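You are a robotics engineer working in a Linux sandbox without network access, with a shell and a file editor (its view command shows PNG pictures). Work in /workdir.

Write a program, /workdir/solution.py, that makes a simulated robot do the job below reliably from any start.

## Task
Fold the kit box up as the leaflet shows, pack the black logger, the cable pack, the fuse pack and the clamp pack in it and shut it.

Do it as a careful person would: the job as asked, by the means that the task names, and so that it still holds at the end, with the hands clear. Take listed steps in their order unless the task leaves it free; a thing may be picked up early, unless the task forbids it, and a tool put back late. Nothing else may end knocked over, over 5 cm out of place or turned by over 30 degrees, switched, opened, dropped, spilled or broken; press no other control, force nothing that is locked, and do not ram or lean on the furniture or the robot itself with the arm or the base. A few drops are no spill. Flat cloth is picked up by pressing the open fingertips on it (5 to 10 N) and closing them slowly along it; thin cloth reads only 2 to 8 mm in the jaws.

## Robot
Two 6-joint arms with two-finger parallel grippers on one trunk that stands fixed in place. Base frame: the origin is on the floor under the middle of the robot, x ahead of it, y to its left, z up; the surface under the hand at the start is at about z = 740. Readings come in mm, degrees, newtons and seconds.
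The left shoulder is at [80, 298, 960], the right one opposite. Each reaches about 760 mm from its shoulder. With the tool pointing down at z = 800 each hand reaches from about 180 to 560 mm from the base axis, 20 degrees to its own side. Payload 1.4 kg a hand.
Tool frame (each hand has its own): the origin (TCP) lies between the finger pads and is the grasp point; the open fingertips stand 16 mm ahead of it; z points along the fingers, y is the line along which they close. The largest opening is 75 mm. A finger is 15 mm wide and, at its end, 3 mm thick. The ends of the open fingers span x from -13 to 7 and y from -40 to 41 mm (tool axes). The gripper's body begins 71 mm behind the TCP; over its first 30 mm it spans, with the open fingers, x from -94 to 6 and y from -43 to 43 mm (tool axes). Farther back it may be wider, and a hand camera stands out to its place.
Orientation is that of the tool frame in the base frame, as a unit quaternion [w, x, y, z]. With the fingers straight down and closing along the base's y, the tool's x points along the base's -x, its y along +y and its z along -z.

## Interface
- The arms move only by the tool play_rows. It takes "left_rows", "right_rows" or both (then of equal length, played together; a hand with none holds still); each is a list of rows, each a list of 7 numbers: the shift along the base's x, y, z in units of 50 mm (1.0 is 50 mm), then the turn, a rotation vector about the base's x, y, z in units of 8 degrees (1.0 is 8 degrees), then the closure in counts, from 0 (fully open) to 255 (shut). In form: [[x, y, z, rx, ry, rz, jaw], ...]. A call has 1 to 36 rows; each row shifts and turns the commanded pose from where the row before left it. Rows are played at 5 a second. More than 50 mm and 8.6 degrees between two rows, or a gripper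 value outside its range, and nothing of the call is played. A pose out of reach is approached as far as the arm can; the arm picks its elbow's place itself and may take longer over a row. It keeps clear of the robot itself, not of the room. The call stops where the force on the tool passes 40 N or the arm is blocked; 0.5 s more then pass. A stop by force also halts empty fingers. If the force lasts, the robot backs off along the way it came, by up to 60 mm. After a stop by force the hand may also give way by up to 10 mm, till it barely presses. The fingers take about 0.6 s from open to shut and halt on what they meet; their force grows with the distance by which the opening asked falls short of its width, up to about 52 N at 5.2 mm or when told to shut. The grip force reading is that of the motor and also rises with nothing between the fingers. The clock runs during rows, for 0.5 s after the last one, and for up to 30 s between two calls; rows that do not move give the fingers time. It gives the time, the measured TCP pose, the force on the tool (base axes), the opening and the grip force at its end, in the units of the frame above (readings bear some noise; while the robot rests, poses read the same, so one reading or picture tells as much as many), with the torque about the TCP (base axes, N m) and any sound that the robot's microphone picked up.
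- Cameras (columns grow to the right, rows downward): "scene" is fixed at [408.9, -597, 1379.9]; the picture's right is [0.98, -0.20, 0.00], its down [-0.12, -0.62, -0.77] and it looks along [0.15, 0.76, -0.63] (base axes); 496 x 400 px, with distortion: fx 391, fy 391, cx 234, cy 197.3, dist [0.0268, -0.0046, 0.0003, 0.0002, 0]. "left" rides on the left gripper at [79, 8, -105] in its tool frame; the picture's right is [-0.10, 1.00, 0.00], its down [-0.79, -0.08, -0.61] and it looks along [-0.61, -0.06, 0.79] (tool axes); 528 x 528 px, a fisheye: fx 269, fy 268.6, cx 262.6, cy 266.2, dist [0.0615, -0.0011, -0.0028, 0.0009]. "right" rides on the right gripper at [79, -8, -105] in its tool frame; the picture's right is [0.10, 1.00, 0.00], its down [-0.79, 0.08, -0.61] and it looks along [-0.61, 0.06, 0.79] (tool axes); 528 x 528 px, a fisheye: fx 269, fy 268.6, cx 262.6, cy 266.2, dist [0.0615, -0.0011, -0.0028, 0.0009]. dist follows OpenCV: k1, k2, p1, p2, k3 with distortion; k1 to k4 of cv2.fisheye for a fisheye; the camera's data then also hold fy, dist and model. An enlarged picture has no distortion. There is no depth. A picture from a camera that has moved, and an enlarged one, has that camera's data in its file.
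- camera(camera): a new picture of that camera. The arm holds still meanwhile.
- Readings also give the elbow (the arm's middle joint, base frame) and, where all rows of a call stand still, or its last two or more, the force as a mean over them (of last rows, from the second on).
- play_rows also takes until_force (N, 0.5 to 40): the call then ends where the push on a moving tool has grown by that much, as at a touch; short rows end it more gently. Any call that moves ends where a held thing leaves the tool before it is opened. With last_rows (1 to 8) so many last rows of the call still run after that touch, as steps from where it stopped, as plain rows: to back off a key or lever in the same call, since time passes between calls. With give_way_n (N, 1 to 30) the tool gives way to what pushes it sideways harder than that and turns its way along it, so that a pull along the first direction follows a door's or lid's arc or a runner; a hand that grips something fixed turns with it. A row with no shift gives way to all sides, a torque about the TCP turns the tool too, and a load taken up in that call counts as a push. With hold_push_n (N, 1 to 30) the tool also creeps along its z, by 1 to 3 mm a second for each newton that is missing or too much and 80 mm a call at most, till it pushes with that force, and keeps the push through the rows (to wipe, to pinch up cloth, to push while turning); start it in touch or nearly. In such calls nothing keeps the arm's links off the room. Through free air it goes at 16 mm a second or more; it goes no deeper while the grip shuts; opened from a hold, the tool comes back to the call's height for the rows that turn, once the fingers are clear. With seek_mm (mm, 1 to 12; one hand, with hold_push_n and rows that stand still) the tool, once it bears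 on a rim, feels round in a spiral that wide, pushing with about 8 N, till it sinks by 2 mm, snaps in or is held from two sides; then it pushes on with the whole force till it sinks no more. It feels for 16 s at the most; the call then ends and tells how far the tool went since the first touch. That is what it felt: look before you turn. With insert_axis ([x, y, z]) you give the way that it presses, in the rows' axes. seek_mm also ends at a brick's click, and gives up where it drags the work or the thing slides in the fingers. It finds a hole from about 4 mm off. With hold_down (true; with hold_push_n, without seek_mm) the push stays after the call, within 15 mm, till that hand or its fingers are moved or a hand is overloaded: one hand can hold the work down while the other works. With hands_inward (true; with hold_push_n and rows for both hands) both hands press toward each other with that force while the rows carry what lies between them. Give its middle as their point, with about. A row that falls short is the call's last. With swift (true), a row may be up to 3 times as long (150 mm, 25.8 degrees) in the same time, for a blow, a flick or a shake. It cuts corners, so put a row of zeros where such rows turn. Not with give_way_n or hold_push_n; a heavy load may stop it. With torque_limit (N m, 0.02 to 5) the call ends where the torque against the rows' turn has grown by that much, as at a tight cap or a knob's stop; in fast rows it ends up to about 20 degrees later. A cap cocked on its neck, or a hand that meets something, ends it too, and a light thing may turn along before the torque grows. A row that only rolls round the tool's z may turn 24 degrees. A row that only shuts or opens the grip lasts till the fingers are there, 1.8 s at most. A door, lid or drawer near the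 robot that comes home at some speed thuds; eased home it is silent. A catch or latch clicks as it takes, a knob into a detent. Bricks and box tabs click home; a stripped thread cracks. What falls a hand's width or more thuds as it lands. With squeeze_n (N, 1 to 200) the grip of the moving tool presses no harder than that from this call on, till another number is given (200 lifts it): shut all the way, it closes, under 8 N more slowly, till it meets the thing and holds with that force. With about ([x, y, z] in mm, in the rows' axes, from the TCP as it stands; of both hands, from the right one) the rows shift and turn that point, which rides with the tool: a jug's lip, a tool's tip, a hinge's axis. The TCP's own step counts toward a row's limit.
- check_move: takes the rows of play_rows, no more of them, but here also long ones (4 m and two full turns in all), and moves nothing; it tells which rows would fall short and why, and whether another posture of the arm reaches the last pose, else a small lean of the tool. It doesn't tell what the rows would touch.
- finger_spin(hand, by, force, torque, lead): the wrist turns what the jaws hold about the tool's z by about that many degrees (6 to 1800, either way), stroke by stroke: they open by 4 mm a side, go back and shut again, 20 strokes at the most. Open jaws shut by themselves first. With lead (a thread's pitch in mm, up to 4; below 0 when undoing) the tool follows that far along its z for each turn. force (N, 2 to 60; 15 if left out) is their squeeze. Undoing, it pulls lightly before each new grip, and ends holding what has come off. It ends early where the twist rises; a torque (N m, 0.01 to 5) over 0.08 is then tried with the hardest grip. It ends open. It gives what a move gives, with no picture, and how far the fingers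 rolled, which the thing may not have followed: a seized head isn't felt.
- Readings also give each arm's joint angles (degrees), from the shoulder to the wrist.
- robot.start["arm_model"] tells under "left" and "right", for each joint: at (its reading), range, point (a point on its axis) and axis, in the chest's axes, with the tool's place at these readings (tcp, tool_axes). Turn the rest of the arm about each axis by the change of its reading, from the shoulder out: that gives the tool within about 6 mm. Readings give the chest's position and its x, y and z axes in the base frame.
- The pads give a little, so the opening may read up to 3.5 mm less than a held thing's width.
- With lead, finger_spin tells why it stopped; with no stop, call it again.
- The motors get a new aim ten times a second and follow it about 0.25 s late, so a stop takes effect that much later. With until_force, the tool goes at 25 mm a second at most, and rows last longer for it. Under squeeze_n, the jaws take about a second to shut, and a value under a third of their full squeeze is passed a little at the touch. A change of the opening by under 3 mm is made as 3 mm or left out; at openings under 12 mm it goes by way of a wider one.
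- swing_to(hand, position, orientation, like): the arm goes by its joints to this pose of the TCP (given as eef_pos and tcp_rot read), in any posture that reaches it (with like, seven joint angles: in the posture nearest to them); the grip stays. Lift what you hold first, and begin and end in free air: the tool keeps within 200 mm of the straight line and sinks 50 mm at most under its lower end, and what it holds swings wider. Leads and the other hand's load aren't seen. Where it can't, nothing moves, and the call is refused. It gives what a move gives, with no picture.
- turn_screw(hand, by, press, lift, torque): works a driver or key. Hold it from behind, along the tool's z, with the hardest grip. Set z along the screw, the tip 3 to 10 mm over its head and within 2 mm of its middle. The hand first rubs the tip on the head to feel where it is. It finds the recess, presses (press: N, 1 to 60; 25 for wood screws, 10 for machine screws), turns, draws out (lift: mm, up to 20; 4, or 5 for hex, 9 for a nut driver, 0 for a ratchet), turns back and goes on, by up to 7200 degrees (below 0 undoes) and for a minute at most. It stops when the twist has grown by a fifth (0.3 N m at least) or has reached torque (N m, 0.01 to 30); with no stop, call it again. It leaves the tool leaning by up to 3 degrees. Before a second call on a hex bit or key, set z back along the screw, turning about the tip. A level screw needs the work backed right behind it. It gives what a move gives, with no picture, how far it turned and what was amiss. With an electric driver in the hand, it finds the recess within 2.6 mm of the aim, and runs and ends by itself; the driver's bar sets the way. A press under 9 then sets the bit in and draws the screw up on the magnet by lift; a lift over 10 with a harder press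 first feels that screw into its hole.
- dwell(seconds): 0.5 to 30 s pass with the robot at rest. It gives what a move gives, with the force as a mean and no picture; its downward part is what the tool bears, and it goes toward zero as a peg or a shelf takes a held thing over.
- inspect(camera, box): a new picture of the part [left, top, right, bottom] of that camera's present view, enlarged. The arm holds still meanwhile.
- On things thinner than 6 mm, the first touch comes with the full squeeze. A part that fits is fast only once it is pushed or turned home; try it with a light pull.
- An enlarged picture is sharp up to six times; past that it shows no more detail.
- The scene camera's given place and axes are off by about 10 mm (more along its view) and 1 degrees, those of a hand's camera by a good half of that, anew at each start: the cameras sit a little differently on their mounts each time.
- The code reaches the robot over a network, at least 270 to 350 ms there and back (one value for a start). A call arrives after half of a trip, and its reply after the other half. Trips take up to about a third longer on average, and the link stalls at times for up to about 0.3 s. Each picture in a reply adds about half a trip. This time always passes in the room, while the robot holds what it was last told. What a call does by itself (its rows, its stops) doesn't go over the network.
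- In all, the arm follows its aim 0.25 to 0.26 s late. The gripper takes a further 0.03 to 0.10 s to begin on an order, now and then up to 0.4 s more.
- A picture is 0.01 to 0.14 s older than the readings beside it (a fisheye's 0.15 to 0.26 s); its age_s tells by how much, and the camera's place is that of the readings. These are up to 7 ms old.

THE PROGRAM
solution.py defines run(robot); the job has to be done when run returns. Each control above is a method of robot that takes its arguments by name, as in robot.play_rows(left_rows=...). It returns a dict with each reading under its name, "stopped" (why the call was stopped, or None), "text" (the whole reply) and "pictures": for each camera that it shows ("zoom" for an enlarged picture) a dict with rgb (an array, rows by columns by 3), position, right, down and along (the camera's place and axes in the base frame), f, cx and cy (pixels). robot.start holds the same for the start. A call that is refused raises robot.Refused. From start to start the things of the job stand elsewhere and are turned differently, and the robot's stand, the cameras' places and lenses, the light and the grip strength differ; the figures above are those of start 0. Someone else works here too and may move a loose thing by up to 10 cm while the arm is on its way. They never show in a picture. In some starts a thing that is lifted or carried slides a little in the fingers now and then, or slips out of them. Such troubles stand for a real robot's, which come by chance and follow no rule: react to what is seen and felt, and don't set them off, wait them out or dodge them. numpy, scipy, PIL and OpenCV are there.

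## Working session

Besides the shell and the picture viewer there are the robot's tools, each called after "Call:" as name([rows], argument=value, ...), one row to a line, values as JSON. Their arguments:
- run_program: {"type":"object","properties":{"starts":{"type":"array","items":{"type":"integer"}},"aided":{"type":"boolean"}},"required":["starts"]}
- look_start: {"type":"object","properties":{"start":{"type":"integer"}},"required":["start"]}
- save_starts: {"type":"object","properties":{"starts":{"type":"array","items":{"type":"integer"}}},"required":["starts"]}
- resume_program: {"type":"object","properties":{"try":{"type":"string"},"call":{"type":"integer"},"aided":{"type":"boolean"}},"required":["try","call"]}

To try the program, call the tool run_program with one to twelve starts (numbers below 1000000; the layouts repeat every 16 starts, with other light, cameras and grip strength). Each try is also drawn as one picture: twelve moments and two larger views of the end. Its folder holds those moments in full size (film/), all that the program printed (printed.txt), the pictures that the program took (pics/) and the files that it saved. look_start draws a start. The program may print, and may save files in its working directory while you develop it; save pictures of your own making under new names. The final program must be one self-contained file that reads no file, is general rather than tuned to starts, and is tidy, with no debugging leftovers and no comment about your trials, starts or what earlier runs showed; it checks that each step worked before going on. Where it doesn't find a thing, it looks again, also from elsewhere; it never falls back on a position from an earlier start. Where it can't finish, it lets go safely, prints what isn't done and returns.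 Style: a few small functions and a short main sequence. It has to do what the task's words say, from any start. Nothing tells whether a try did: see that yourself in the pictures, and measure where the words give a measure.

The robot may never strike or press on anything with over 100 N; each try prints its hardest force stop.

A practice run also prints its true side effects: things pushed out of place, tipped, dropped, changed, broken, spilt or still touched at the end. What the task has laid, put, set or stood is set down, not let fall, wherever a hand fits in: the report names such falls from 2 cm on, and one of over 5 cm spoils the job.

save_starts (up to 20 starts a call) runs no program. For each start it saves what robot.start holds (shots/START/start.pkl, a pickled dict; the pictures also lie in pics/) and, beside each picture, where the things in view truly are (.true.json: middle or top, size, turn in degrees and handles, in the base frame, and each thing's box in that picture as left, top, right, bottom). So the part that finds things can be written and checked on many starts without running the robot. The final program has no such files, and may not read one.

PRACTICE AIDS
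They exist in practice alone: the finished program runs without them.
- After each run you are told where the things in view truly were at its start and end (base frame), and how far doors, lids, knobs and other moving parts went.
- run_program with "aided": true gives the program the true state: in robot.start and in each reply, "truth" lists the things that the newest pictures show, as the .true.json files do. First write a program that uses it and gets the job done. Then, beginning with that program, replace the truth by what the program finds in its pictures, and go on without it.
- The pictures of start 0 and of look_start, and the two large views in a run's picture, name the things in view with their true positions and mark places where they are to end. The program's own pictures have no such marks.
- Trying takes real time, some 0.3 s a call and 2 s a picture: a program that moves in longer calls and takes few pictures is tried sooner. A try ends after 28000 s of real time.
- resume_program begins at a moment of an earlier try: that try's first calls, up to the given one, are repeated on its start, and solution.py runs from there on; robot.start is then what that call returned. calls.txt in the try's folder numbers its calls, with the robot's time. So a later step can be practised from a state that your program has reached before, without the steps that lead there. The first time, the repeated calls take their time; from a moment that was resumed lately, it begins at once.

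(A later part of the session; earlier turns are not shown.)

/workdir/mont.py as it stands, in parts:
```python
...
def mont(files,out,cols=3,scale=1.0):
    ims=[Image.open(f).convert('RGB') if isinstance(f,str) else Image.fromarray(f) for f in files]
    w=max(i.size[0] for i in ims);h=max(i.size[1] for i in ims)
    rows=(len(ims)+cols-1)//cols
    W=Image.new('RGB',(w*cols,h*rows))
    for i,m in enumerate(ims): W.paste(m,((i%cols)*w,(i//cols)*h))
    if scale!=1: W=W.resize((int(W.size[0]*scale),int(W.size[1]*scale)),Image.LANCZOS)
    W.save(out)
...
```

```bash
cd /workdir && cat box.py act.py
```

```text
# ---------------------------------------------------------------- the box

CARD = 3.0
NEAR, FAR = -1, 1


def both_halves(half):
    return half + [(-x, y) for x, y in half[::-1]]


def panel_table():
    """For each panel: its parent, the way out from its crease, the crease's distance, its outline."""
    panels = {
        "base": (None, Y, 0, both_halves([(91.4, 86.5), (91.4, -86.5)])),
        "front": ("base", Y, 86.5, both_halves([(93.1, 135.6), (93.1, 86.5)])),
        "top": ("front", Y, 135.6, both_halves([(89.2, 142.5), (93.1, 135.6)])),
        "inner": ("top", Y, 142.5, both_halves([(32, 189.9), (35, 193.2), (65, 193.2), (68, 189.9), (86.1, 189.9),
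                                                (89, 142.5)])),
        "back": ("base", -Y, 86.5, both_halves([(92, -86.5), (92, -135.5)])),
        "lid": ("back", -Y, 135.5, both_halves([(88, -135.5), (88, -298.6)])),
        "flap": ("lid", -Y, 298.6, both_halves([(83.2, -298.6), (70.7, -341.2)]))}
    for s in (NEAR, FAR):
        for name, parent, out, crease, outline in (
                ("side", "base", X * s, 91.4, [(91.4, 84.3), (140.8, 84.3), (140.8, -84.3), (91.4, -84.3)]),
                ("front ear", ("side", s), Y, 83.2, [(95, 143.9), (128.8, 143.9), (139, 123.7), (139, 83.2), (95, 83.2)]),
                ("back ear", ("side", s), -Y, 83.2,
                 [(95.3, -83.2), (139.1, -83.2), (139.1, -120.6), (129.3, -140), (95.3, -140)]),
                ("wing", "lid", X * s, 87, [(87, -142.3), (96, -144), (104, -149.7), (114.4, -162), (128.6, -186.9),
                                            (128.6, -277.5), (87, -293.8)])):
            panels[name, s] = (parent, out, crease, [(x * s, y) for x, y in outline][::s])
    return panels


PANELS = panel_table()


def rim(outline):
    """Points round an outline on both faces of the card, and a millimetre along the rim from each."""
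    corners, points = np.array(outline, float), []
    for a, b in zip(corners, np.roll(corners, -1, 0)):
        n = int(np.linalg.norm(b - a) / 7) + 1
        points += [(p, p + unit(b - a)) for p in a + np.outer((np.arange(n) + 0.5) / n, b - a)]
    points = np.array(points)
    return np.stack([np.dstack([points, np.full(points.shape[:2], z)]) for z in (0, CARD)], 1)


RIMS = {name: rim(panel[3]) for name, panel in PANELS.items()}
CUTS = np.cumsum([len(r) for r in RIMS.values()])[:-1]


class Box:
    """Where the box stands and how far each crease is bent.

    Its own x runs away from the robot and its y toward the front wall. Points are named by
    where they lie on the flat blank."""

    def __init__(self, pose, angles=None):
        self.pose = pose
        self.angles = dict(angles or dict.fromkeys(PANELS, 0.0))

    def bent(self, angles):
        return Box(self.pose, {**self.angles, **angles})

    def frames(self):
        frames = {None: self.pose}
        for name, (parent, out, crease, _) in PANELS.items():
            axis = vec(out[1], -out[0], 0)
            frames[name] = frames[parent] @ turn_about(out * crease + Z * CARD / 2, axis * self.angles[name])
        return frames

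    def at(self, x, y, z, panel="base"):
        return apply(self.frames()[panel], (x, y, z))

    def way(self, x, y, z, panel="base"):
        return self.frames()[panel][:3, :3] @ vec(x, y, z)

    def rims(self):
        frames = self.frames()
        return np.concatenate([apply(frames[name], RIMS[name]) for name in PANELS])

    def headroom(self):
        """The height at which a hand passes over the box."""
        return max(110, self.rims()[..., 2].max() - TABLE + 45)

    def changed(self, x, creases):
        return Box(self.pose @ nudge(x), {**self.angles, **{c: self.angles[c] + d for c, d in zip(creases, x[6:])}})


def silhouette(pixels, shape, scale=1.0):
    mask = np.zeros(shape, "u1")
    for part in np.split(np.round(pixels[:, :, 0] * scale * 8).astype("i4"), CUTS):
        for face in (0, 1):
            cv2.fillPoly(mask, [np.ascontiguousarray(part[:, face])], 1, shift=3)
    return mask


def card_votes(rgb):
    """1 for bare card, -1 for what is plainly something else, 0 where it is too dark to tell."""
    red, green, blue = np.moveaxis(rgb, -1, 0)
    brown = ((red - blue) > 0.11 * rgb.sum(-1)) & (red > green) & (blue > 0.3 * red)
    return np.where(brown, 1.0 * (red > 0.2), -1.0 * (rgb.max(-1) > 0.33)).astype("f4")


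def covered(shot, eye, box):
    """A picture's votes for card, and the model's silhouette, both at half size."""
    if "votes" not in shot:
        shot["votes"] = cv2.resize(card_votes(balanced(shot)), None, fx=0.5, fy=0.5, interpolation=cv2.INTER_AREA)
    pixels = project(shot, apply(inverse(eye), box.rims())) - 0.5
    return shot["votes"], silhouette(pixels, shot["votes"].shape, 0.5)


def overlap(views, box):
    return sum(float(np.multiply(*covered(shot, eye, box)).sum()) for shot, eye in views)


def agreement(views, box):
    """The share of the card in and round the model that the model accounts for. Packs may lie on its floor."""
    explained, card = 0, 100
    for shot, eye in views:
        votes, mask = covered(shot, eye, box)
        floor = project(shot, apply(inverse(eye), box.rims()[:CUTS[0], 1, 0])) / 2
        votes = np.where(cv2.fillPoly(0 * mask, [floor.astype("i4")], 1), abs(votes), votes)
        explained += (votes * mask).sum()
        card += (votes.clip(0) * cv2.dilate(mask, np.ones((41, 41), "u1"))).sum()
    return explained / card


def edge_misses(shot, pixels, reach):
    """For the model's silhouette: which rim points make it, their normals, and how far off the real edge lies."""
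    rgb = balanced(shot)
    brown, light = cv2.GaussianBlur(rgb[..., 0] - rgb[..., 2], (0, 0), 0.7), rgb.mean(2)
    mask, along = silhouette(pixels, light.shape).astype("f4"), pixels[:, 0, 1] - pixels[:, 0, 0]
    out = along[:, ::-1] * [1, -1] / (np.linalg.norm(along, axis=1)[:, None] + 1e-9)
    middle = pixels[:, :, 0].mean(1)
    out *= np.sign(sample(mask, middle - 7 * out) - sample(mask, middle + 7 * out) + 1e-3)[:, None]
    i, face = np.arange(len(out)), (((pixels[:, 1, 0] - pixels[:, 0, 0]) * out).sum(1) > 0).astype(int)
    xy = pixels[i, face, 0]
    edge = in_lens(shot, xy) & (sample(mask, xy + 2 * out) + sample(mask, xy + 6 * out) < 0.5)
    edge &= (sample(mask, xy - 4 * out) > 0.5) & (np.linalg.norm(along, axis=1) > 0.15)
    s = np.arange(-reach - 4, reach + 4.1, 0.5)
    line = xy[:, None] + s[:, None] * out[:, None]
    profile = sample(brown, line)
    drop = (profile[:, 6:-10] - profile[:, 10:-6]) * (sample(light, line)[:, 16:] > 0.4)
    k = drop[:, 1:-1].argmax(1) + 1
    a, b, c = drop[i, k - 1], drop[i, k], drop[i, k + 1]
    miss = s[8:-8][k] + 0.25 * np.clip((a - c) / (a - 2 * b + c - 1e-9), -1, 1)
    use = edge & (b > 0.06)
    return (i[use], face[use], 0), out[use], miss[use], int(edge.sum())


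def fit_edges(views, box, creases, doubt, reaches):
    """Fit the box's place and these creases to its edges. `doubt` is how far each may be off.

    Gives the box, the number of rim points that met an edge and of those in view, and the covariance."""
    total, prior = np.zeros(len(doubt)), np.diag(1 / np.asarray(doubt, float) ** 2)
    for reach in np.repeat(reaches, 2):
        rims = [box.changed(x, creases).rims() for x in np.vstack([0 * total, 0.02 * np.eye(len(total))])]
        J, misses, in_view = [], [], 0
        for shot, eye in views:
            pixels = project(shot, apply(inverse(eye), np.array(rims)))
            index, out, miss, count = edge_misses(shot, pixels[0], reach)
            J.append(np.stack([((p[index] - pixels[0][index]) * out).sum(1) / 0.02 for p in pixels[1:]], 1))
            misses.append(miss)
            in_view += count
        J, misses, x = np.vstack(J), np.concatenate(misses), 0 * total
        for _ in range(6):
            w = 1 / (1 + ((misses - J @ x) * 4 / reach) ** 2) ** 2
            x = np.linalg.solve(J.T @ (J * w[:, None]) + prior, J.T @ (w * misses) - prior @ total)
        box, total = box.changed(x, creases), total + x
    good = abs(misses - J @ x) < 1.2
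    return box, int(good.sum()), in_view, np.linalg.inv(J[good].T @ J[good] / 0.4 ** 2 + prior)


def search(views, box, ranges, shifts):
    """Bring the model near to what the pictures show by trying out places and angles."""
    def score(b):
        return overlap(views, b) - 0.5 * sum(abs(b.angles[c] - expected[c]) for c in ranges)

    def bends(name):
        """The box with this crease at each angle, and again with the next crease making up for it."""
        child = next((c for c in ranges if PANELS[c][0] == name and (PANELS[c][1] == PANELS[name][1]).all()), None)
        for angle in steps(*ranges[name], 4):
            yield box.bent({name: angle})
            if child:
                yield box.bent({name: angle, child: np.clip(box.angles[child] + box.angles[name] - angle, *ranges[child])})

    expected = box.angles
    for size in shifts:
        for axis in np.eye(6)[[0, 1, 5, 0, 1]] * [1, 1, 1, 1, 1, 0.35]:
            box = max((box.changed(axis * d, ()) for d in np.linspace(-size, size, 9)), key=score)
        for name in ranges:
            box = max(bends(name), key=score)
    return box


def track(body, box, shots, ranges, enough):
    """Update the box from pictures if the model agrees with them well `enough`.

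    `ranges` bounds the creases that may have moved much."""
    views, fits = [(shot, body.eye(shot)) for shot in shots], []
    creases = [c for c in PANELS if c in ranges or abs(box.angles[c]) > 2]
    doubt = [50, 50, 0.3, 0.1, 0.1, 20] + [10 if c in ranges else 3 for c in creases]
    for shifts in ((0, 16, 8, 3), (40, 20, 6, 3), (120, 60, 15, 4)):
        found = fit_edges(views, search(views, box, ranges, shifts), creases, doubt, (10, 6, 4))[0]
        fits.append((agreement(views, found), found))
        if fits[-1][0] > 0.97:
            break
    share, found = max(fits, key=lambda fit: fit[0])
    if share > enough:
        box.pose = levelled(found.pose)
        box.angles.update({c: found.angles[c] for c in creases if c in ranges or c in ("back", "lid")})
    return share > enough


def find_blank(body, shots):
    """Rough place of the flat blank, from its brown shape on the table."""
    cell = 5
    xs, ys = np.arange(0, 900, cell), np.arange(-600, 700, cell)
    votes = np.zeros((len(xs), len(ys)), "f4")
    for shot in shots:
        rgb, inside = top_view(body, shot, xs, ys)
        votes += card_votes(rgb) * inside
    best = (-np.inf,)
    for yaw in range(-180, 180, 3):
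        shape = silhouette(Box(frame(R=rot(Z * yaw))).rims()[..., 1::-1] / cell + 75, (151, 151))
        score = cv2.filter2D(votes, -1, shape.astype("f4"), borderType=cv2.BORDER_CONSTANT)
        i, j = np.unravel_index(score.argmax(), score.shape)
        best = max(best, (score[i, j], xs[i], ys[j], yaw))
    return Box(frame((best[1], best[2], TABLE), rot(Z * best[3])))




# ---------------------------------------------------------------- handling

def strain(arm, poses):
    """How far a run of poses takes the arm beyond what it does with ease, or the hand too near the robot's crossbar."""
    q, worst = arm.posture(poses[0])[0], 0
    for T in poses:
        q, miss = arm.solve(T, q)
        crowding = max(min(195 - x, 940 - z) for x, _, z in apply(T, HULL))
        worst = max(worst, miss + 2 * max(0, q[2] - 153) + max(0, 50 - q[2]) + max(0, crowding))
    return round(worst)


def easiest(arm, options, poses):
    """The first of the options whose poses the arm takes with most ease."""
    return min(options, key=lambda option: strain(arm, poses(option)))


def placed(box, point, along, camera_side, at=(0, 0, 0)):
    """Fingertip frame given in the box's axes."""
    return box.pose @ tool(vec(*point), vec(*along), vec(*camera_side), at)


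def reaching(body, hand, point, lean):
    """Fingertip frame on a point, with the hand leaning toward its shoulder."""
    out = unit((point - body.arms[hand].points[0]) * [1, 1, 0])
    return tool(point, out * sin(lean) - Z * cos(lean), -out)


def way_to(body, hand, pose, jaw=None, height=110):
    """Stops that lead up, across and down to a pose."""
    now = body.arms[hand].place()
    return [Stop(at_height(now, height)), Stop(at_height(pose, height), jaw, free=True), Stop(pose)]


def go(body, hand, pose, jaw=None, height=110):
    """Come down to a pose from above, and once more with the miss allowed for if it was large."""
    aim, stops = pose, way_to(body, hand, raised(pose, 16), jaw, height)
    for _ in range(2):
        body.move({hand: stops + [Stop(raised(aim, h)) for h in (8, 4, 1.5, 0)]}, step=40, turn=8)
        miss = gap(body.arms[hand].pose(), pose)[:3]
        if np.linalg.norm(miss) < 3.5:
            break
        aim = frame(miss.clip(-5, 5) * 0.8) @ aim
        stops = [Stop(raised(aim, 16))] * 2


def park(body, *hands, height=110):
    body.move({h: way_to(body, h, parked(h), OPEN, height) for h in hands}, step=45, turn=8)
    body.adrift |= {h for h in hands if np.linalg.norm(gap(body.arms[h].pose(), parked(h))[:3]) > 8}


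def lift_off(body, *hands):
    poses = {h: body.arms[h].place() for h in hands}
    body.move({h: [Stop(T), Stop(raised(T, 60))] for h, T in poses.items()})


def let_go(body, hand, jaw=40):
    here = body.arms[hand].place()
    body.move({hand: [Stop(here)] * 3 + [Stop(here, jaw)] * 2 + [Stop(backed(here, 60))]})


def withdraw(body):
    """Let go with both hands and take them clear, with a step to their own side where they are hemmed in."""
    busy = [h for h in ("right", "left") if np.linalg.norm(gap(body.arms[h].place(), parked(h))[:3]) > 30]
    for hand in busy:
        with suppress(Trouble):
            let_go(body, hand, min(OPEN, body.arms[hand].width + 30))
    for size, hand in product((0, 50, 80, 80), ("right", "left")):
        if hand in busy:
            with suppress(Trouble):
                body.move({hand: [Stop(frame(vec(0.3, side_of(hand), 0.1) * size) @ body.arms[hand].place())]})
                park(body, hand, height=250)
                busy.remove(hand)


@contextmanager
def recovering(body):
    """Give up a step that goes wrong, so that it can be tried again after a new look."""
    try:
        yield
    except Trouble:
        withdraw(body)


def check_grip(body, hand, least, what):
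    if body.arms[hand].width < least:
        raise Trouble(f"the {what} is not in the jaws")


def look(body, box, ranges=None, y=0):
    """Update the box from two pictures taken over it, or from more if they aren't enough."""
    shots = []
    for dx, dy, enough in ((-10, 0, 1), (55, 40, 0.955), (-60, 20, 0.945), (20, 70, 0.9), (70, -30, 0.88)):
        spot = box.at(dx, min(y + dy, 140), 140)
        spot[:2] = np.clip(spot[:2], (270, -40), (470, 340))
        view = tool(spot, box.way(sin(8), 0, -cos(8)), box.way(-1, 0, 0))
        with suppress(Trouble):
            body.move({"left": way_to(body, "left", view, OPEN)}, step=45, turn=8, rest=2)
        shots.append(body.picture("left"))
        if len(shots) > 1 and track(body, box, shots, ranges or {}, enough):
            return
    raise Trouble("the box could not be made out")


def drag(body, box, goal):
    """Slide the blank to a new place under the fingertips of both hands."""
    def poses(hand, spot):
        points = np.array([apply(blend(box.pose, goal, t), (*spot, CARD + 1)) for t in shares])
        way = points[-1] - points[0]
        lag = np.outer(np.minimum(1, 3 * shares), way / (np.linalg.norm(way) + 5))
        return [Stop(reaching(body, hand, p + 10 * d, 15), push=5 * d - Z * 9) for p, d in zip(points, lag)]

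    def cost(hand, stops):
        ends = [stops[0].pose, stops[-1].pose]
        return strain(body.arms[hand], ends) + sum(max(0, 275 - T[0, 3]) for T in ends)

    miss = gap(box.pose, goal)
    shares = np.linspace(0, 1, int((np.linalg.norm(miss[:2]) + 3 * abs(miss[5])) / 7) + 3)
    spots = {"left": ((-40, 112), (40, 112)), "right": ((-40, -215), (10, -215), (60, -215), (60, -270), (20, -112))}
    spots = {h: min(spots[h], key=lambda spot: cost(h, poses(h, spot))) for h in HANDS}
    ways = {h: poses(h, spots[h]) for h in HANDS}
    body.move({h: way_to(body, h, raised(ways[h][0].pose, 8), 0) for h in HANDS}, step=40, turn=8)
    body.move({h: [Stop(ways[h][0].pose), ways[h][0]] for h in HANDS}, step=4)
    ends = {h: body.arms[h].pose()[:3, 3] + (goal - box.pose)[:3] @ (*spots[h], 0, 1) for h in HANDS}
    for _ in range(4):
        body.move(ways, step=8, rest=2)
        lags = {h: np.clip(ends[h] - body.arms[h].pose()[:3, 3], -20, 20) * [1, 1, 0] for h in HANDS}
        if max(map(np.linalg.norm, lags.values())) < 4:
            break
        ways = {h: [Stop(frame(lags[h]) @ way[-1].pose, push=way[-1].push)] for h, way in ways.items()}
    lift_off(body, *HANDS)
    box.pose = goal


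def press_down(body, box, hand):
    """Keep the blank still with a hand that leans away to its own side."""
    spot = (-20, 125 if hand == "left" else -285, CARD + 2)
    pose = placed(box, spot, (0.1, -sin(38) * side_of(hand), -cos(38)), -X)
    go(body, hand, raised(pose, 8), 0)
    body.move({hand: [Stop(pose, push=-Z * force) for force in (0, 2, 5, 8, 11)]}, step=4)
```

```bash
cd /workdir && cat dbg.py mk.py lg.sh lq.sh ed.py off.py; ./lq.sh runs/104_start9 0 9999 | tail -90
```

```text
import sys, pickle, base64, zlib, traceback, functools, time
np.set_printoptions(precision=1, suppress=True, linewidth=220)
class G: watch=('lower_lid',); was={}; stage=''; depth=0; body=None; box=None; table=None; log=None; fits=[]; stop=None
def log(*a):
    if G.log is None: G.log=open('log.txt','a',buffering=1)
    print(*a,file=G.log)
class Spy:
    def __init__(s, robot, n=0):
        s.told=set(); s.robot=robot; s.start=robot.start; s.Refused=robot.Refused; s.n=n; s.truth={}; s.note(robot.start); s.aided='truth' in robot.start
    def note(s,r):
        for t in r.get('truth',[]) or []: s.truth[t['name'].replace('kit box ','')]=dict(t,n=s.n)
    def __getattr__(s,k):
        f=getattr(s.robot,k)
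        def g(**kw):
            try: r=f(**kw)
            except s.Refused as e:
                log(s.n,'REFUSED',k,kw.get('hand',''),str(e)[:110]); raise
            if k=='check_move':
                if 'short' in r['text'] and 'CM' not in s.told or 'short by' in r['text']: s.told.add('CM'); G.log.write('CM:'+r['text'][20:90].replace('\n',' ')+' ')
                s.n+=1; return r
            s.n+=1; s.note(r)
            odd=[l[:150] for l in r['text'].split('\n') if l.strip() and not l.startswith(('left_','right_','clock','chest','taken','stops so far','left joints allow','right joints allow')) and l[:22] not in s.told and 'times; it has' not in l]
            s.told|={l[:22] for l in odd if not any(w in l for w in ('short','click','sound','stop','hear','lean','reach'))}
            if odd: log('   TEXT',s.n,odd)
            return r
        return g
def dump(o):
    if isinstance(o,dict): return {k:dump(v) for k,v in o.items() if k not in ('robot','reply')}
    if type(o).__name__ in ('Body','Arm','Box','Table'): return ('OBJ',type(o).__name__,dump(o.__dict__))
    return o
def undump(o):
    if isinstance(o,dict): return {k:undump(v) for k,v in o.items()}
    if isinstance(o,tuple) and len(o)==3 and isinstance(o[0],str) and o[0]=='OBJ':
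        c=globals()[o[1]]; x=c.__new__(c); x.__dict__.update(undump(o[2])); return x
    return o
def checkpoint():
    b=G.body
    open('ck_%04d.pkz'%b.robot.n,'wb').write(zlib.compress(pickle.dumps((b.robot.n,b.reply['clock'],G.stage,dump(b),dump(G.box),dump(G.table)))))
TRUE={'front':'front wall','top':'wall top','inner':'inner wall','back':'back wall','lid':'lid','flap':'lid flap'}
for _s,_n in ((-1,'right'),(1,'left')):
    for _a,_b in (('side','side'),('front ear','front ear'),('back ear','back ear'),('wing','lid wing')): TRUE[_a,_s]=_n+' '+_b
def short(c): return c if isinstance(c,str) else ''.join(w[0] for w in c[0].split())+'-+'[c[1]>0]
SHOWN={'lay':[],'sides':['side','front ear'],'ears':['side','front ear','back ear'],'front':['front','top','inner','side','front ear'],'lid':['back','lid','flap','wing','back ear','top'],'pack':['back','lid'],'shut':['back','lid','flap','wing','top']}
def state(model=True):
    box=G.box; T=G.body.robot.truth; k=T.get('kit box'); n=G.body.robot.n
    t=lambda c:(lambda e:'?' if e is None else '%.0f%s'%(e['now'],'' if e['n']>=n-1 else '~'))(T.get(TRUE[c]))
    s='(%.0f %.0f %.0f)'%(*box.pose[:2,3],yaw_of(box.pose)) if model else ''
    if k: s+='/(%.0f %.0f %.0f%s)'%(*k['centre'][:2],(k['yaw']+360)%360-180,' t%d'%k['tilt'] if k['tilt'] else '')
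    now={c:(box.angles[c],T.get(TRUE[c],{'now':0})['now']) for c in TRUE}
    cs=[c for c in TRUE if (c if isinstance(c,str) else c[0]) in SHOWN.get(G.stage,[]) and abs(np.subtract(now[c],G.was.get(c,(0,0)))).max()>2.5]
    G.was.update({c:now[c] for c in cs})
    return s+' '+' '.join('%s=%s%s'%(short(c),'%.0f'%box.angles[c] if model else '','/'+t(c) if k else '') for c in cs)
def packs_true(name):
    t=G.body.robot.truth.get(name)
    return t and '/(%.0f %.0f %.0f y%.0f t%.0f)%s'%(*t['centre'],t['yaw'],t['tilt'],'' if t['n']>=G.body.robot.n-1 else '~')
def wrap(name,after=None):
    f=globals()[name]
    @functools.wraps(f)
    def g(*a,**k):
        if G.body is None: return f(*a,**k)
        n=G.body.robot.n; args=' '.join(short(x) if isinstance(x,tuple) and isinstance(x[0],str) else str(x) for x in a if isinstance(x,(str,int)) or isinstance(x,tuple) and isinstance(x[0],str))
        try: r=f(*a,**k)
        except Trouble as e:
            log(n,name,args,'TROUBLE','w%.0f/%.0f'%tuple(G.body.arms[h].width for h in HANDS)); raise
        log(n,name,args,after(r,*a,**k) if after else '')
        return r
    globals()[name]=g
def peek(*a,**k):
    if not G.body.robot.aided: return ''
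    G.body.robot.camera(camera='scene'); return state(False)
def after_look(r,*a,**k):
    s=state()+' a'+','.join('%.0f'%(100*f) for f in G.fits); G.fits=[]; checkpoint(); return s
_agr=agreement
def agreement(views,box):
    r=_agr(views,box); G.fits.append(r); return r
_track=track
def small(shot): return {**{k:v for k,v in shot.items() if k not in ('rgb','votes','seen','spread')},'png':cv2.imencode('.png',shot['rgb'])[1]}
def track(body,box,shots,ranges=None,*a):
    if G.body is not None: pickle.dump(([(small(s),body.eye(s)) for s in shots],dump(box),ranges,dict(body.robot.truth),body.robot.n),open('tr_%04d.pkl'%body.robot.n,'wb'))
    return _track(body,box,shots,ranges,*a)
_fitp=fit_pack
def fit_pack(body,name,shot,near,*a):
    p,q=_fitp(body,name,shot,near,*a)
    if G.body is not None:
        pickle.dump((small(shot),name,near,dump(body),body.robot.truth.get(name)),open('fp_%04d.pkl'%body.robot.n,'wb'))
        log(body.robot.n,'  see',name[:5],shot['hand'][0],'(%.0f %.0f y%.0f) q%.2f'%(*p[:2,3],yaw_of(p),q),packs_true(name) or '')
    return p,q
_grip=check_grip
def check_grip(body,hand,least,what):
    if G.body is not None: G.log.write('w%.1f '%body.arms[hand].width)
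    _grip(body,hand,least,what)
for _n in 'drag lift_ear twist_side lever_side overbend_side turn_ear hold_side raise_front press_front raise_lid raise_back turn_wing turn_flap roll_lid_home set_aside'.split():
    if _n in globals(): wrap(_n)
for _n in 'roll_front squeeze_front lower_lid tuck_flap'.split():
    if _n in globals(): wrap(_n,peek)
wrap('look',after_look)
def _cb(r,*a):
    s='a'+','.join('%.0f'%(100*f) for f in G.fits); G.fits=[]; return s
wrap('check_box',_cb)
wrap('best_grasp',lambda r,*a:'c%s'%r[0])
_mv=Body.move
def _move(self,ways,*a,**k):
    _mv(self,ways,*a,**k)
    if sys._getframe(1).f_code.co_name in G.watch:
        for h,s in ways.items(): G.log.write('%s%s '%(h[0],str(np.round(gap(s[-1].pose,self.arms[h].pose())[:3]).astype(int)).replace(' ',',').replace(',,',',').replace('[,','[')))
Body.move=_move
_wd=withdraw
def withdraw(body):
    log(body.robot.n,'WITHDRAW',str(sys.exc_info()[1])[:70]); _wd(body)
wrap('pick_up',lambda r,body,box,hand,g,pose:'%s w%.1f jaw%d tilt%.0f'%(g.name[:5],body.arms[hand].width,g.jaw,np.degrees(np.arccos(-g.grip[2,2]))))
NAMES=dict(zip(('lay','sides','ears','front','lid','pack','shut'),STAGES.values()))
def restore(robot):
    n,_,G.stage,b,x,t=min((pickle.loads(zlib.decompress(base64.b64decode(s))) for s in STATES),key=lambda s:abs(s[1]-robot.start['clock'])+abs(undump(s[3]).arms['left'].q-np.array(robot.start['left_joint angles'])[[0,1,3,4,5,6]]).sum())
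    G.body,G.box,G.table=undump(b),undump(x),undump(t); n=globals().get('CALL',n); G.body.robot=Spy(robot,n); G.body.reply=robot.start; G.body.__dict__.setdefault('adrift',set())
    log('resumed',n,G.stage); return G.body,G.box,G.table
def stages(first,last='shut'):
    names=list(NAMES)
    for G.stage in names[names.index(first):names.index(last)+1]:
        log('==',G.stage,'call',G.body.robot.n,'t%.0f'%G.body.reply['clock']); checkpoint()
        NAMES[G.stage](G.body,G.box,G.table)
def run(robot):
    try:
        if STATES: restore(robot)
        else:
            body=Body(Spy(robot)); G.box,G.table=survey(body); G.body=body; G.stage='lay'
            log('edge',G.table.edge,state(),'off',*[a.offsets for a in body.arms.values()],*['%s(%.0f %.0f)'%(n[:3],*p[:2,3]) for n,p in G.table.packs.items()])
        if 'experiment' in globals(): experiment(G.body,G.box,G.table)
        else: stages(G.stage,LAST)
        print('DONE',G.stage,G.body.robot.n)
    except (Trouble,robot.Refused) as why:
        log('STOPPED',why); print('STOPPED',G.stage,why)
        if G.body: withdraw(G.body)
    except Exception:
        log(traceback.format_exc()); print('CRASH',traceback.format_exc()[-400:])
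def tell(h,tag=''):
    b=G.body; a=b.arms[h]; T=inverse(G.box.pose)@a.pose()
    return '%s %s(%.0f %.0f %.0f) w%.1f F(%.0f %.0f %.0f)'%(tag,h[0],*T[:3,3],a.width,*(vec(*b.reply[h+'_contact_force'])@G.box.pose[:3,:3]))
def both(cam='right'):
    G.body.robot.camera(camera=cam); return peek()
"""mk.py final | mk.py LAST [exp.py] [ck files...]"""
import sys,base64,zlib,pickle,os
s=''.join(open(p).read() for p in 'core.py box.py cal.py table.py act.py fold.py pack.py main.py'.split())
if sys.argv[1]!='final':
    s+=open('dbg.py').read()+'LAST=%r\n'%sys.argv[1]
    for a in sys.argv[2:]:
        if a.endswith('.py'): s+=open(a).read()
    s+='\nSTATES=%r\n'%[base64.b64encode(open(a,'rb').read()).decode() for a in sys.argv[2:] if a.endswith('.pkz')]
open('solution.py','w').write(s); compile(s,'s','exec')
#!/bin/bash
# lg.sh dir [from-call] [to-call]: compact log
d=${1:-$(ls -d runs/* | tail -1)}
awk -v n=${2:-0} -v m=${3:-99999} '{ for(i=1;i<=3;i++) if ($i ~ /^[0-9]+$/) { c=$i+0; break } if (c>=n && c<=m) print }' $d/log.txt | sed -E 's/\(the readings are.*//; s/approached as far as the arm can: //; s/; the commanded pose.*//; s/the force on the tool passed its limit/force/; s/  +/ /g; s/ $//' | awk '{ if (length($0)<40 && $0 !~ /^==/) printf "%s|", $0; else print }' | cut -c1-${W:-300}
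#!/bin/bash
# lq.sh dir from to : terse log (no poses for uneventful looks)
W=400 ./lg.sh "$@" | sed -E 's#look \([-0-9 ]+\)/\(([-0-9 t]+)\)#L(\1)#g; s/ a9[789]//g; s/(left|right) hand out of reach, row [0-9]+ \(row [0-9]+: the arm would /\1 /g; s/; the comman[^|]*//g; s/stopped in row [0-9]+ //g; s/[0-9]+ REFUSED swing_to (left|right) it found no way there; nothing moved/REF/g; s/WITHDRAW[^|]*/WD/g; s/; short by ([0-9]+)[^]]*/ \1/g; s/ TEXT//g; s#/\(([-0-9]+ [-0-9]+) 7[45][0-9] (y[-0-9]+) t0\)#/(\1 \2)#g; s/w[0-9]\.[0-9] //g' | tr '\n' '|' | sed -E 's/\|+/|/g; s/ +/ /g; s/\|==/\n==/g'; echo
import re
def sub(f,a,b):
    s=open(f).read(); assert s.count(a)==1,(f,a,s.count(a)); open(f,'w').write(s.replace(a,b))
def fn(f,name,new):
    s=open(f).read(); m=re.search(r'^(@\w+\n)?(def|class) %s\b.*?(?=\n\n\n|\n?\Z)'%name,s,re.S|re.M); assert m,name
    open(f,'w').write(s[:m.start()]+new.strip('\n')+s[m.end():] if new.strip() else s[:m.start()]+s[m.end():].lstrip('\n'))
import pickle,sys,zlib,base64,os
src=''.join(open(p).read() for p in 'core.py box.py cal.py table.py act.py fold.py pack.py main.py dbg.py'.split() if os.path.exists(p))
exec(src)
def load0(f):
    n,b,s=pickle.load(open(f,'rb')); return undump(b),undump(s)
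def load(f):
    return [undump(x) for x in pickle.loads(zlib.decompress(open(f,'rb').read()))[3:]]
def big(s): return dict(s,rgb=cv2.imdecode(s['png'],1))
def qs(arm,poses):
    q=arm.posture(poses[0])[0]; out=[]
    for T in poses:
        q,m=arm.solve(T,q); out.append(np.r_[q,m])
    return np.round(out).astype(int)
def truth0(st):
    import json,glob
    tr={}
    for f in glob.glob(f'shots/{st}/**/*.true.json',recursive=True):
        d=json.load(open(f)); d=d if isinstance(d,list) else d.get('things',d)
        for t in d: tr[t['name']]=t
    return tr
edge 216 (361 183 -8)/(352 188 -7) off [ 0.6 0. -0.5 -1.7 -0.5 -1.3] [-0.7 0.8 -1. 1.1 1.4 -2.7] fus(441 443) cla(489 512) cab(498 -178) bla(375 -205)
== lay call 35 t67|37 see fuse l (441 444 y-7) q0.75 /(430 445 y-4)|40 see cable r (496 -170 y-67) q0.77 /(495 -160 y111)|40 best_grasp cable pack right c0|43 see cable r (496 -167 y-69) q0.78 /(495 -160 y111)|41 pick_up right cable w43.9 jaw71 tilt12|w43.9 40 set_aside cable pack right|52 see cable r (490 -231 y-3) q0.74 /(491 -220 y179)|55 see black r (376 -219 y16) q0.78 /(377 -212 y-164)|56 L(352 188 -7)|60 drag|68 L(373 170 -2)
== sides call 72 t154|w54.4 72 lift_ear -1|76 L(371 170 -3) fe-=25/28|w42.8 80 twist_side -1|85 L(367 168 -3) s-=23/21 fe-=22/27|89 lever_side -1|92 L(368 167 -3) s-=37/34|96 overbend_side -1 152|100 L(365 168 -4) s-=79/77 fe-=8/8|104 overbend_side -1 155|108 L(361 169 -4) s-=83/80|112 drag|120 L(375 168 -1)|w55.4 124 lift_ear 1|128 L(374 171 -2) fe+=28/29|w42.8 132 twist_side 1|137 L(383 171 -2) s+=25/26 fe+=22/26|141 lever_side 1|145 L(382 170 -3) s+=35/40 fe+=15/26|149 overbend_side 1 152|153 L(383 164 -3) s+=76/75 fe+=0/-2|157 overbend_side 1 155|161 L(385 161 -3) s+=84/83
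== ears call 165 t445|169 turn_ear left be+|172 turn_ear left be-|178 L(385 165 -6) be-=88/91 be+=79/78|182 drag|190 L(381 165 -1)|197 turn_ear left fe+|200 turn_ear left fe-|206 L(380 166 -1) fe-=87/89 fe+=88/87
== front call 210 t589|211 hold_side|213 L(381 166 0) s-=90/90|217 raise_front|224 L(381 163 -1) front=36/38 inner=5/1|229 roll_front /(381 163 -1) front=/90 top=/70 inner=/111 s+=/88 fe+=/90|235 squeeze_front /(381 163 -1)|243 L(381 163 -1) inner=105/108|247 press_front|250 L(381 163 -1) top=81/70 inner=112/107|255 squeeze_front /(380 160 -1)|260 L(380 160 -1)|264 press_front|267 L(380 160 0) top=77/70|272 squeeze_front /(384 157 -1) front=/53 top=/52 inner=/62 s-=/85 fe-=/86 s+=/85 fe+=/86|277 L(384 157 -1)|281 press_front|284 L(384 157 -1) front=51/52 top=54/53 inner=61/62|289 hold_side|291 L(385 158 -1) s-=90/90|296 roll_front TROUBLE w42/2|300 WD|306 L(387 149 -1) front=41/40 top=86/54 inner=28/63 s-=90/83|311 hold_side|314 L(392 149 -2) s-=90/89|319 roll_front TROUBLE w0/2|323 WD|329 L(392 143 -2) front=52/52 top=54/54 inner=58/59 s-=90/83|334 hold_side|337 L(395 143 -2) s-=90/89|342 roll_front TROUBLE w23/2|346 WD|352 L(395 142 -3) top=55/35 inner=43/65 s-=90/81|357 hold_side|360 L(397 143 -3) s-=90/89|365 roll_front TROUBLE w47/2|369 WD|375 L(397 142 -3) front=49/52 top=56/31 inner=40/65 s-=90/81 fe-=87/89|STOPPED the front wall would not lock|379 WD|
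```

```bash
cd /workdir && ls runs/104_start9 | head -80 | tr '\n' ' '; ls runs/104_start9/pics | tr '\n' ' '; echo; cat mont.py
```

```text
calls.txt ck_0035.pkz ck_0060.pkz ck_0072.pkz ck_0080.pkz ck_0089.pkz ck_0096.pkz ck_0104.pkz ck_0112.pkz ck_0124.pkz ck_0132.pkz ck_0141.pkz ck_0149.pkz ck_0157.pkz ck_0165.pkz ck_0182.pkz ck_0194.pkz ck_0210.pkz ck_0217.pkz ck_0228.pkz ck_0247.pkz ck_0254.pkz ck_0264.pkz ck_0271.pkz ck_0281.pkz ck_0288.pkz ck_0295.pkz ck_0310.pkz ck_0318.pkz ck_0333.pkz ck_0341.pkz ck_0356.pkz ck_0364.pkz ck_0379.pkz film film.png fp_0037.pkl fp_0040.pkl fp_0043.pkl fp_0052.pkl fp_0055.pkl log.txt pics printed.txt solution.py tr_0060.pkl tr_0072.pkl tr_0080.pkl tr_0089.pkl tr_0096.pkl tr_0104.pkl tr_0112.pkl tr_0124.pkl tr_0132.pkl tr_0141.pkl tr_0149.pkl tr_0157.pkl tr_0165.pkl tr_0182.pkl tr_0194.pkl tr_0210.pkl tr_0217.pkl tr_0228.pkl tr_0247.pkl tr_0254.pkl tr_0264.pkl tr_0271.pkl tr_0281.pkl tr_0288.pkl tr_0295.pkl tr_0310.pkl tr_0318.pkl tr_0333.pkl tr_0341.pkl tr_0356.pkl tr_0364.pkl tr_0379.pkl 000_left.json 000_left.png 000_right.json 000_right.png 000_scene.json 000_scene.png 006_left.json 006_left.png 009_left.json 009_left.png 011_left.json 011_left.png 014_left.json 014_left.png 017_left.json 017_left.png 019_left.json 019_left.png 022_left.json 022_left.png 024_left.json 024_left.png 027_right.json 027_right.png 029_right.json 029_right.png 032_right.json 032_right.png 034_right.json 034_right.png 038_right.json 038_right.png 040_right.json 040_right.png 043_right.json 043_right.png 045_right.json 045_right.png 048_left.json 048_left.png 052_right.json 052_right.png 056_right.json 056_right.png 068_right.json 068_right.png 071_right.json 071_right.png 075_left.json 075_left.png 078_left.json 078_left.png 090_left.json 090_left.png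 092_left.json 092_left.png 100_left.json 100_left.png 102_left.json 102_left.png 111_left.json 111_left.png 113_left.json 113_left.png 120_left.json 120_left.png 122_left.json 122_left.png 130_left.json 130_left.png 132_left.json 132_left.png 139_left.json 139_left.png 141_left.json 141_left.png 153_left.json 153_left.png 155_left.json 155_left.png 162_left.json 162_left.png 164_left.json 164_left.png 172_left.json 172_left.png 174_left.json 174_left.png 181_left.json 181_left.png 183_left.json 183_left.png 190_left.json 190_left.png 192_left.json 192_left.png 199_left.json 199_left.png 201_left.json 201_left.png 219_left.json 219_left.png 221_left.json 221_left.png 231_left.json 231_left.png 234_left.json 234_left.png 249_left.json 249_left.png 251_left.json 251_left.png 257_left.json 257_left.png 259_left.json 259_left.png 268_left.json 268_left.png 271_left.json 271_left.png 278_scene.json 278_scene.png 283_scene.json 283_scene.png 288_left.json 288_left.png 290_left.json 290_left.png 295_left.json 295_left.png 297_left.json 297_left.png 304_scene.json 304_scene.png 306_left.json 306_left.png 308_left.json 308_left.png 313_left.json 313_left.png 315_left.json 315_left.png 322_scene.json 322_scene.png 324_left.json 324_left.png 326_left.json 326_left.png 331_left.json 331_left.png 333_left.json 333_left.png 338_left.json 338_left.png 341_left.json 341_left.png 354_left.json 354_left.png 356_left.json 356_left.png 363_left.json 363_left.png 365_left.json 365_left.png 379_left.json 379_left.png 381_left.json 381_left.png 387_left.json 387_left.png 389_left.json 389_left.png 403_left.json 403_left.png 405_left.json 405_left.png 412_left.json 412_left.png 414_left.json 414_left.png 427_left.json 427_left.png 429_left.json 429_left.png 
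import sys
from PIL import Image
def mont(files,out,cols=3,scale=1.0):
    ims=[Image.open(f).convert('RGB') if isinstance(f,str) else Image.fromarray(f) for f in files]
    w=max(i.size[0] for i in ims);h=max(i.size[1] for i in ims)
    rows=(len(ims)+cols-1)//cols
    W=Image.new('RGB',(w*cols,h*rows))
    for i,m in enumerate(ims): W.paste(m,((i%cols)*w,(i//cols)*h))
    if scale!=1: W=W.resize((int(W.size[0]*scale),int(W.size[1]*scale)),Image.LANCZOS)
    W.save(out)
if __name__=='__main__':
    mont(sys.argv[3:],'/workdir/v/a.png',int(sys.argv[1]),float(sys.argv[2]))
```

```bash
cd /workdir && for s in 0 1 2 3 4 5 6 7 8 9 10 11; do echo -n "st$s: "; ./lq.sh runs/104_start$s 0 9999 | grep '^== front' | cut -c1-520; done
```

```text
st0: == front call 258 t716|259 hold_side|261 L(403 160 -2) s-=90/90|265 raise_front|272 L(406 154 -2) front=37/38 inner=5/1|277 roll_front /(406 155 -3) front=/90 top=/70 inner=/110 s+=/89 fe+=/90|283 squeeze_front /(406 155 -3) top=/76 inner=/103|291 L(408 155 -3)| 297 ['heard: click, click']|295 press_front|298 L(408 155 -3) top=90/90 inner=90/89 fe-=90/90
st1: == front call 202 t581|203 hold_side|206 L(381 79 -3) s-=90/90|210 raise_front|217 L(381 76 -2) front=38/39 inner=5/1|222 roll_front /(382 77 -3) front=/90 top=/70 inner=/111 s+=/90|228 squeeze_front /(382 77 -3) top=/76 inner=/103|236 L(382 77 -3)| 243 ['heard: click, click']|240 press_front|244 L(381 77 -2) top=90/89 inner=90/90 fe-=90/90
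st2: == front call 208 t593|209 hold_side|212 L(377 80 -2) s-=90/90|216 raise_front|222 L(378 71 -2) front=36/38 inner=5/1|227 roll_front /(378 71 -3) front=/90 top=/70 inner=/110 s+=/88 fe+=/90|233 squeeze_front /(378 71 -3) top=/75 inner=/104|241 L(386 72 -3)| 247 ['heard: click, click']|245 press_front|248 L(385 72 -3) top=90/89 inner=90/90 fe-=90/90
st3: == front call 247 t668|248 hold_side|250 L(389 73 -1) s-=90/90|254 raise_front|260 L(388 67 -2) front=38/38 inner=5/1|265 roll_front /(388 67 -2) front=/90 top=/70 inner=/110 s+=/90 fe+=/90|271 squeeze_front /(388 68 -2) top=/76 inner=/103|279 L(389 68 -2)| 286 ['heard: click, click']|283 press_front|287 L(388 68 -2) top=90/90 inner=90/89 fe-=90/90
st4: == front call 282 t778|283 hold_side|285 L(397 160 -4) s-=90/90|289 raise_front|296 L(398 156 -4) front=35/37 inner=5/1,97,97|301 roll_front /(398 156 -4) front=/90 top=/70 inner=/110 s+=/90| 309 ['heard: click, click']|307 squeeze_front /(398 157 -4) top=/79 inner=/100|315 L(398 157 -4)|319 press_front|323 L(398 157 -4) top=90/89 inner=90/90
st5: == front call 234 t672|235 hold_side|238 L(396 162 -6) s-=90/90|242 raise_front|248 L(398 156 -6) front=36/38 inner=5/1|253 roll_front /(398 156 -6) front=/90 top=/70 inner=/110 s+=/90|259 squeeze_front /(399 156 -6) top=/74 inner=/104|267 L(400 157 -6)| 273 ['heard: click, click']|271 press_front|274 L(400 157 -6) top=90/89 inner=90/90 fe-=90/90
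st6: == front call 207 t608|208 hold_side|211 L(382 171 -3) s-=90/90 a96,96,96|215 raise_front|222 L(380 168 -3) front=36/39 inner=5/1 a96,96,96|227 roll_front /(380 168 -3) front=/90 top=/71 inner=/109 s+=/89 fe+=/90| 234 ['heard: click, click']|232 squeeze_front /(380 168 -3) top=/80 inner=/99|240 L(382 169 -3) a96,96,96|244 press_front|247 L(382 168 -3) top=90/90 inner=90/89 fe-=90/90 a96,96,96
st7: == front call 296 t802|297 hold_side|299 L(375 94 0) s-=90/91|303 raise_front|310 L(374 88 -1) front=38/39 inner=5/1|315 roll_front /(375 87 -1) front=/90 top=/70 inner=/110 s+=/90 fe+=/90|321 squeeze_front /(375 87 -1) top=/76 inner=/103|329 L(378 88 -1)| 335 ['heard: click, click']|333 press_front|336 L(377 88 -1) top=90/92 inner=90/88 fe-=90/90 fe+=90/90
st8: == front call 205 t590|206 hold_side|209 L(380 152 -1) s-=90/90|213 raise_front|219 L(379 148 -1) front=36/39 inner=5/1|224 roll_front /(379 148 -1) front=/90 top=/69 inner=/111 s+=/88 fe+=/90|229 squeeze_front /(379 148 -1) top=/75 inner=/104|237 L(391 149 -2)| 243 ['heard: click, click']|241 press_front|244 L(390 149 -2) top=90/89 inner=90/90 fe-=90/90
st9: == front call 210 t589|211 hold_side|213 L(381 166 0) s-=90/90|217 raise_front|224 L(381 163 -1) front=36/38 inner=5/1|229 roll_front /(381 163 -1) front=/90 top=/70 inner=/111 s+=/88 fe+=/90|235 squeeze_front /(381 163 -1)|243 L(381 163 -1) inner=105/108|247 press_front|250 L(381 163 -1) top=81/70 inner=112/107|255 squeeze_front /(380 160 -1)|260 L(380 160 -1)|264 press_front|267 L(380 160 0) top=77/70|272 squeeze_front /(384 157 -1) front=/53 top=/52 inner=/62 s-=/85 fe-=/86 s+=/85 fe+=/86|277 L(384 157 -1)|281 p
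st10: == front call 206 t581|207 hold_side|209 L(390 165 -2) s-=90/90|213 raise_front|220 L(391 160 -3) front=35/37 inner=5/1|225 roll_front /(391 160 -3) front=/90 top=/70 inner=/110 s+=/90 fe+=/90|231 squeeze_front /(391 160 -3) top=/77 inner=/102|239 L(398 160 -4)| 245 ['heard: click, click']|243 press_front|246 L(398 160 -4) top=90/89 inner=90/90 fe-=90/90 fe+=90/90~
st11: == front call 242 t681|243 hold_side|245 L(396 82 -3) s-=90/90|249 raise_front|256 L(395 77 -3 t2) front=36/38 inner=5/1|261 roll_front /(396 77 -3) front=/90 top=/70 inner=/111 s+=/90|266 squeeze_front /(396 77 -4 t1) top=/75 inner=/104|274 L(402 77 -4)| 280 ['heard: click, click']|278 press_front|281 L(402 77 -4) top=90/89 inner=90/90 fe-=90/90
```

```bash
cd /workdir && sed -n 225,256p runs/104_start9/calls.txt | cut -c1-150; python3 - <<'E'
from PIL import Image
import glob
def crop(f): return Image.open(f).convert('RGB')
fs=['runs/104_start9/pics/288_left.png','runs/104_start9/pics/290_left.png']
g=sorted(glob.glob('runs/104_start10/pics/*scene.png')); print(g)
import re
n=int(re.findall(r'(\d+)_scene',g[2])[0])
fs+=[f for f in sorted(glob.glob('runs/104_start10/pics/*left.png')) if n<int(re.findall(r'(\d+)_left',f)[0])<n+9]
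print(fs)
from mont import mont
mont(fs,'v/a.png',2,1.0)
E
```

```text
225 628.8 s play_rows
226 629.2 s camera
227 631.6 s play_rows
228 631.9 s camera
229 634.7 s play_rows
230 638.0 s play_rows
231 640.2 s play_rows
232 648.9 s play_rows
233 651.5 s play_rows
234 653.6 s play_rows
235 654.0 s camera
236 656.2 s play_rows
237 659.4 s play_rows
238 661.3 s play_rows
239 664.0 s play_rows
240 664.3 s camera
241 666.7 s play_rows
242 669.7 s play_rows
243 674.0 s play_rows
244 676.6 s play_rows
245 677.0 s camera
246 679.4 s play_rows
247 679.8 s camera
248 685.8 s play_rows
249 688.4 s play_rows
250 690.2 s play_rows
251 694.7 s play_rows
252 695.0 s camera
253 697.4 s play_rows
254 697.7 s camera
255 703.0 s play_rows
256 705.1 s play_rows
['runs/104_start10/pics/000_scene.png', 'runs/104_start10/pics/274_scene.png', 'runs/104_start10/pics/279_scene.png', 'runs/104_start10/pics/557_scene.png', 'runs/104_start10/pics/566_scene.png']
['runs/104_start9/pics/288_left.png', 'runs/104_start9/pics/290_left.png', 'runs/104_start10/pics/284_left.png', 'runs/104_start10/pics/286_left.png']
```

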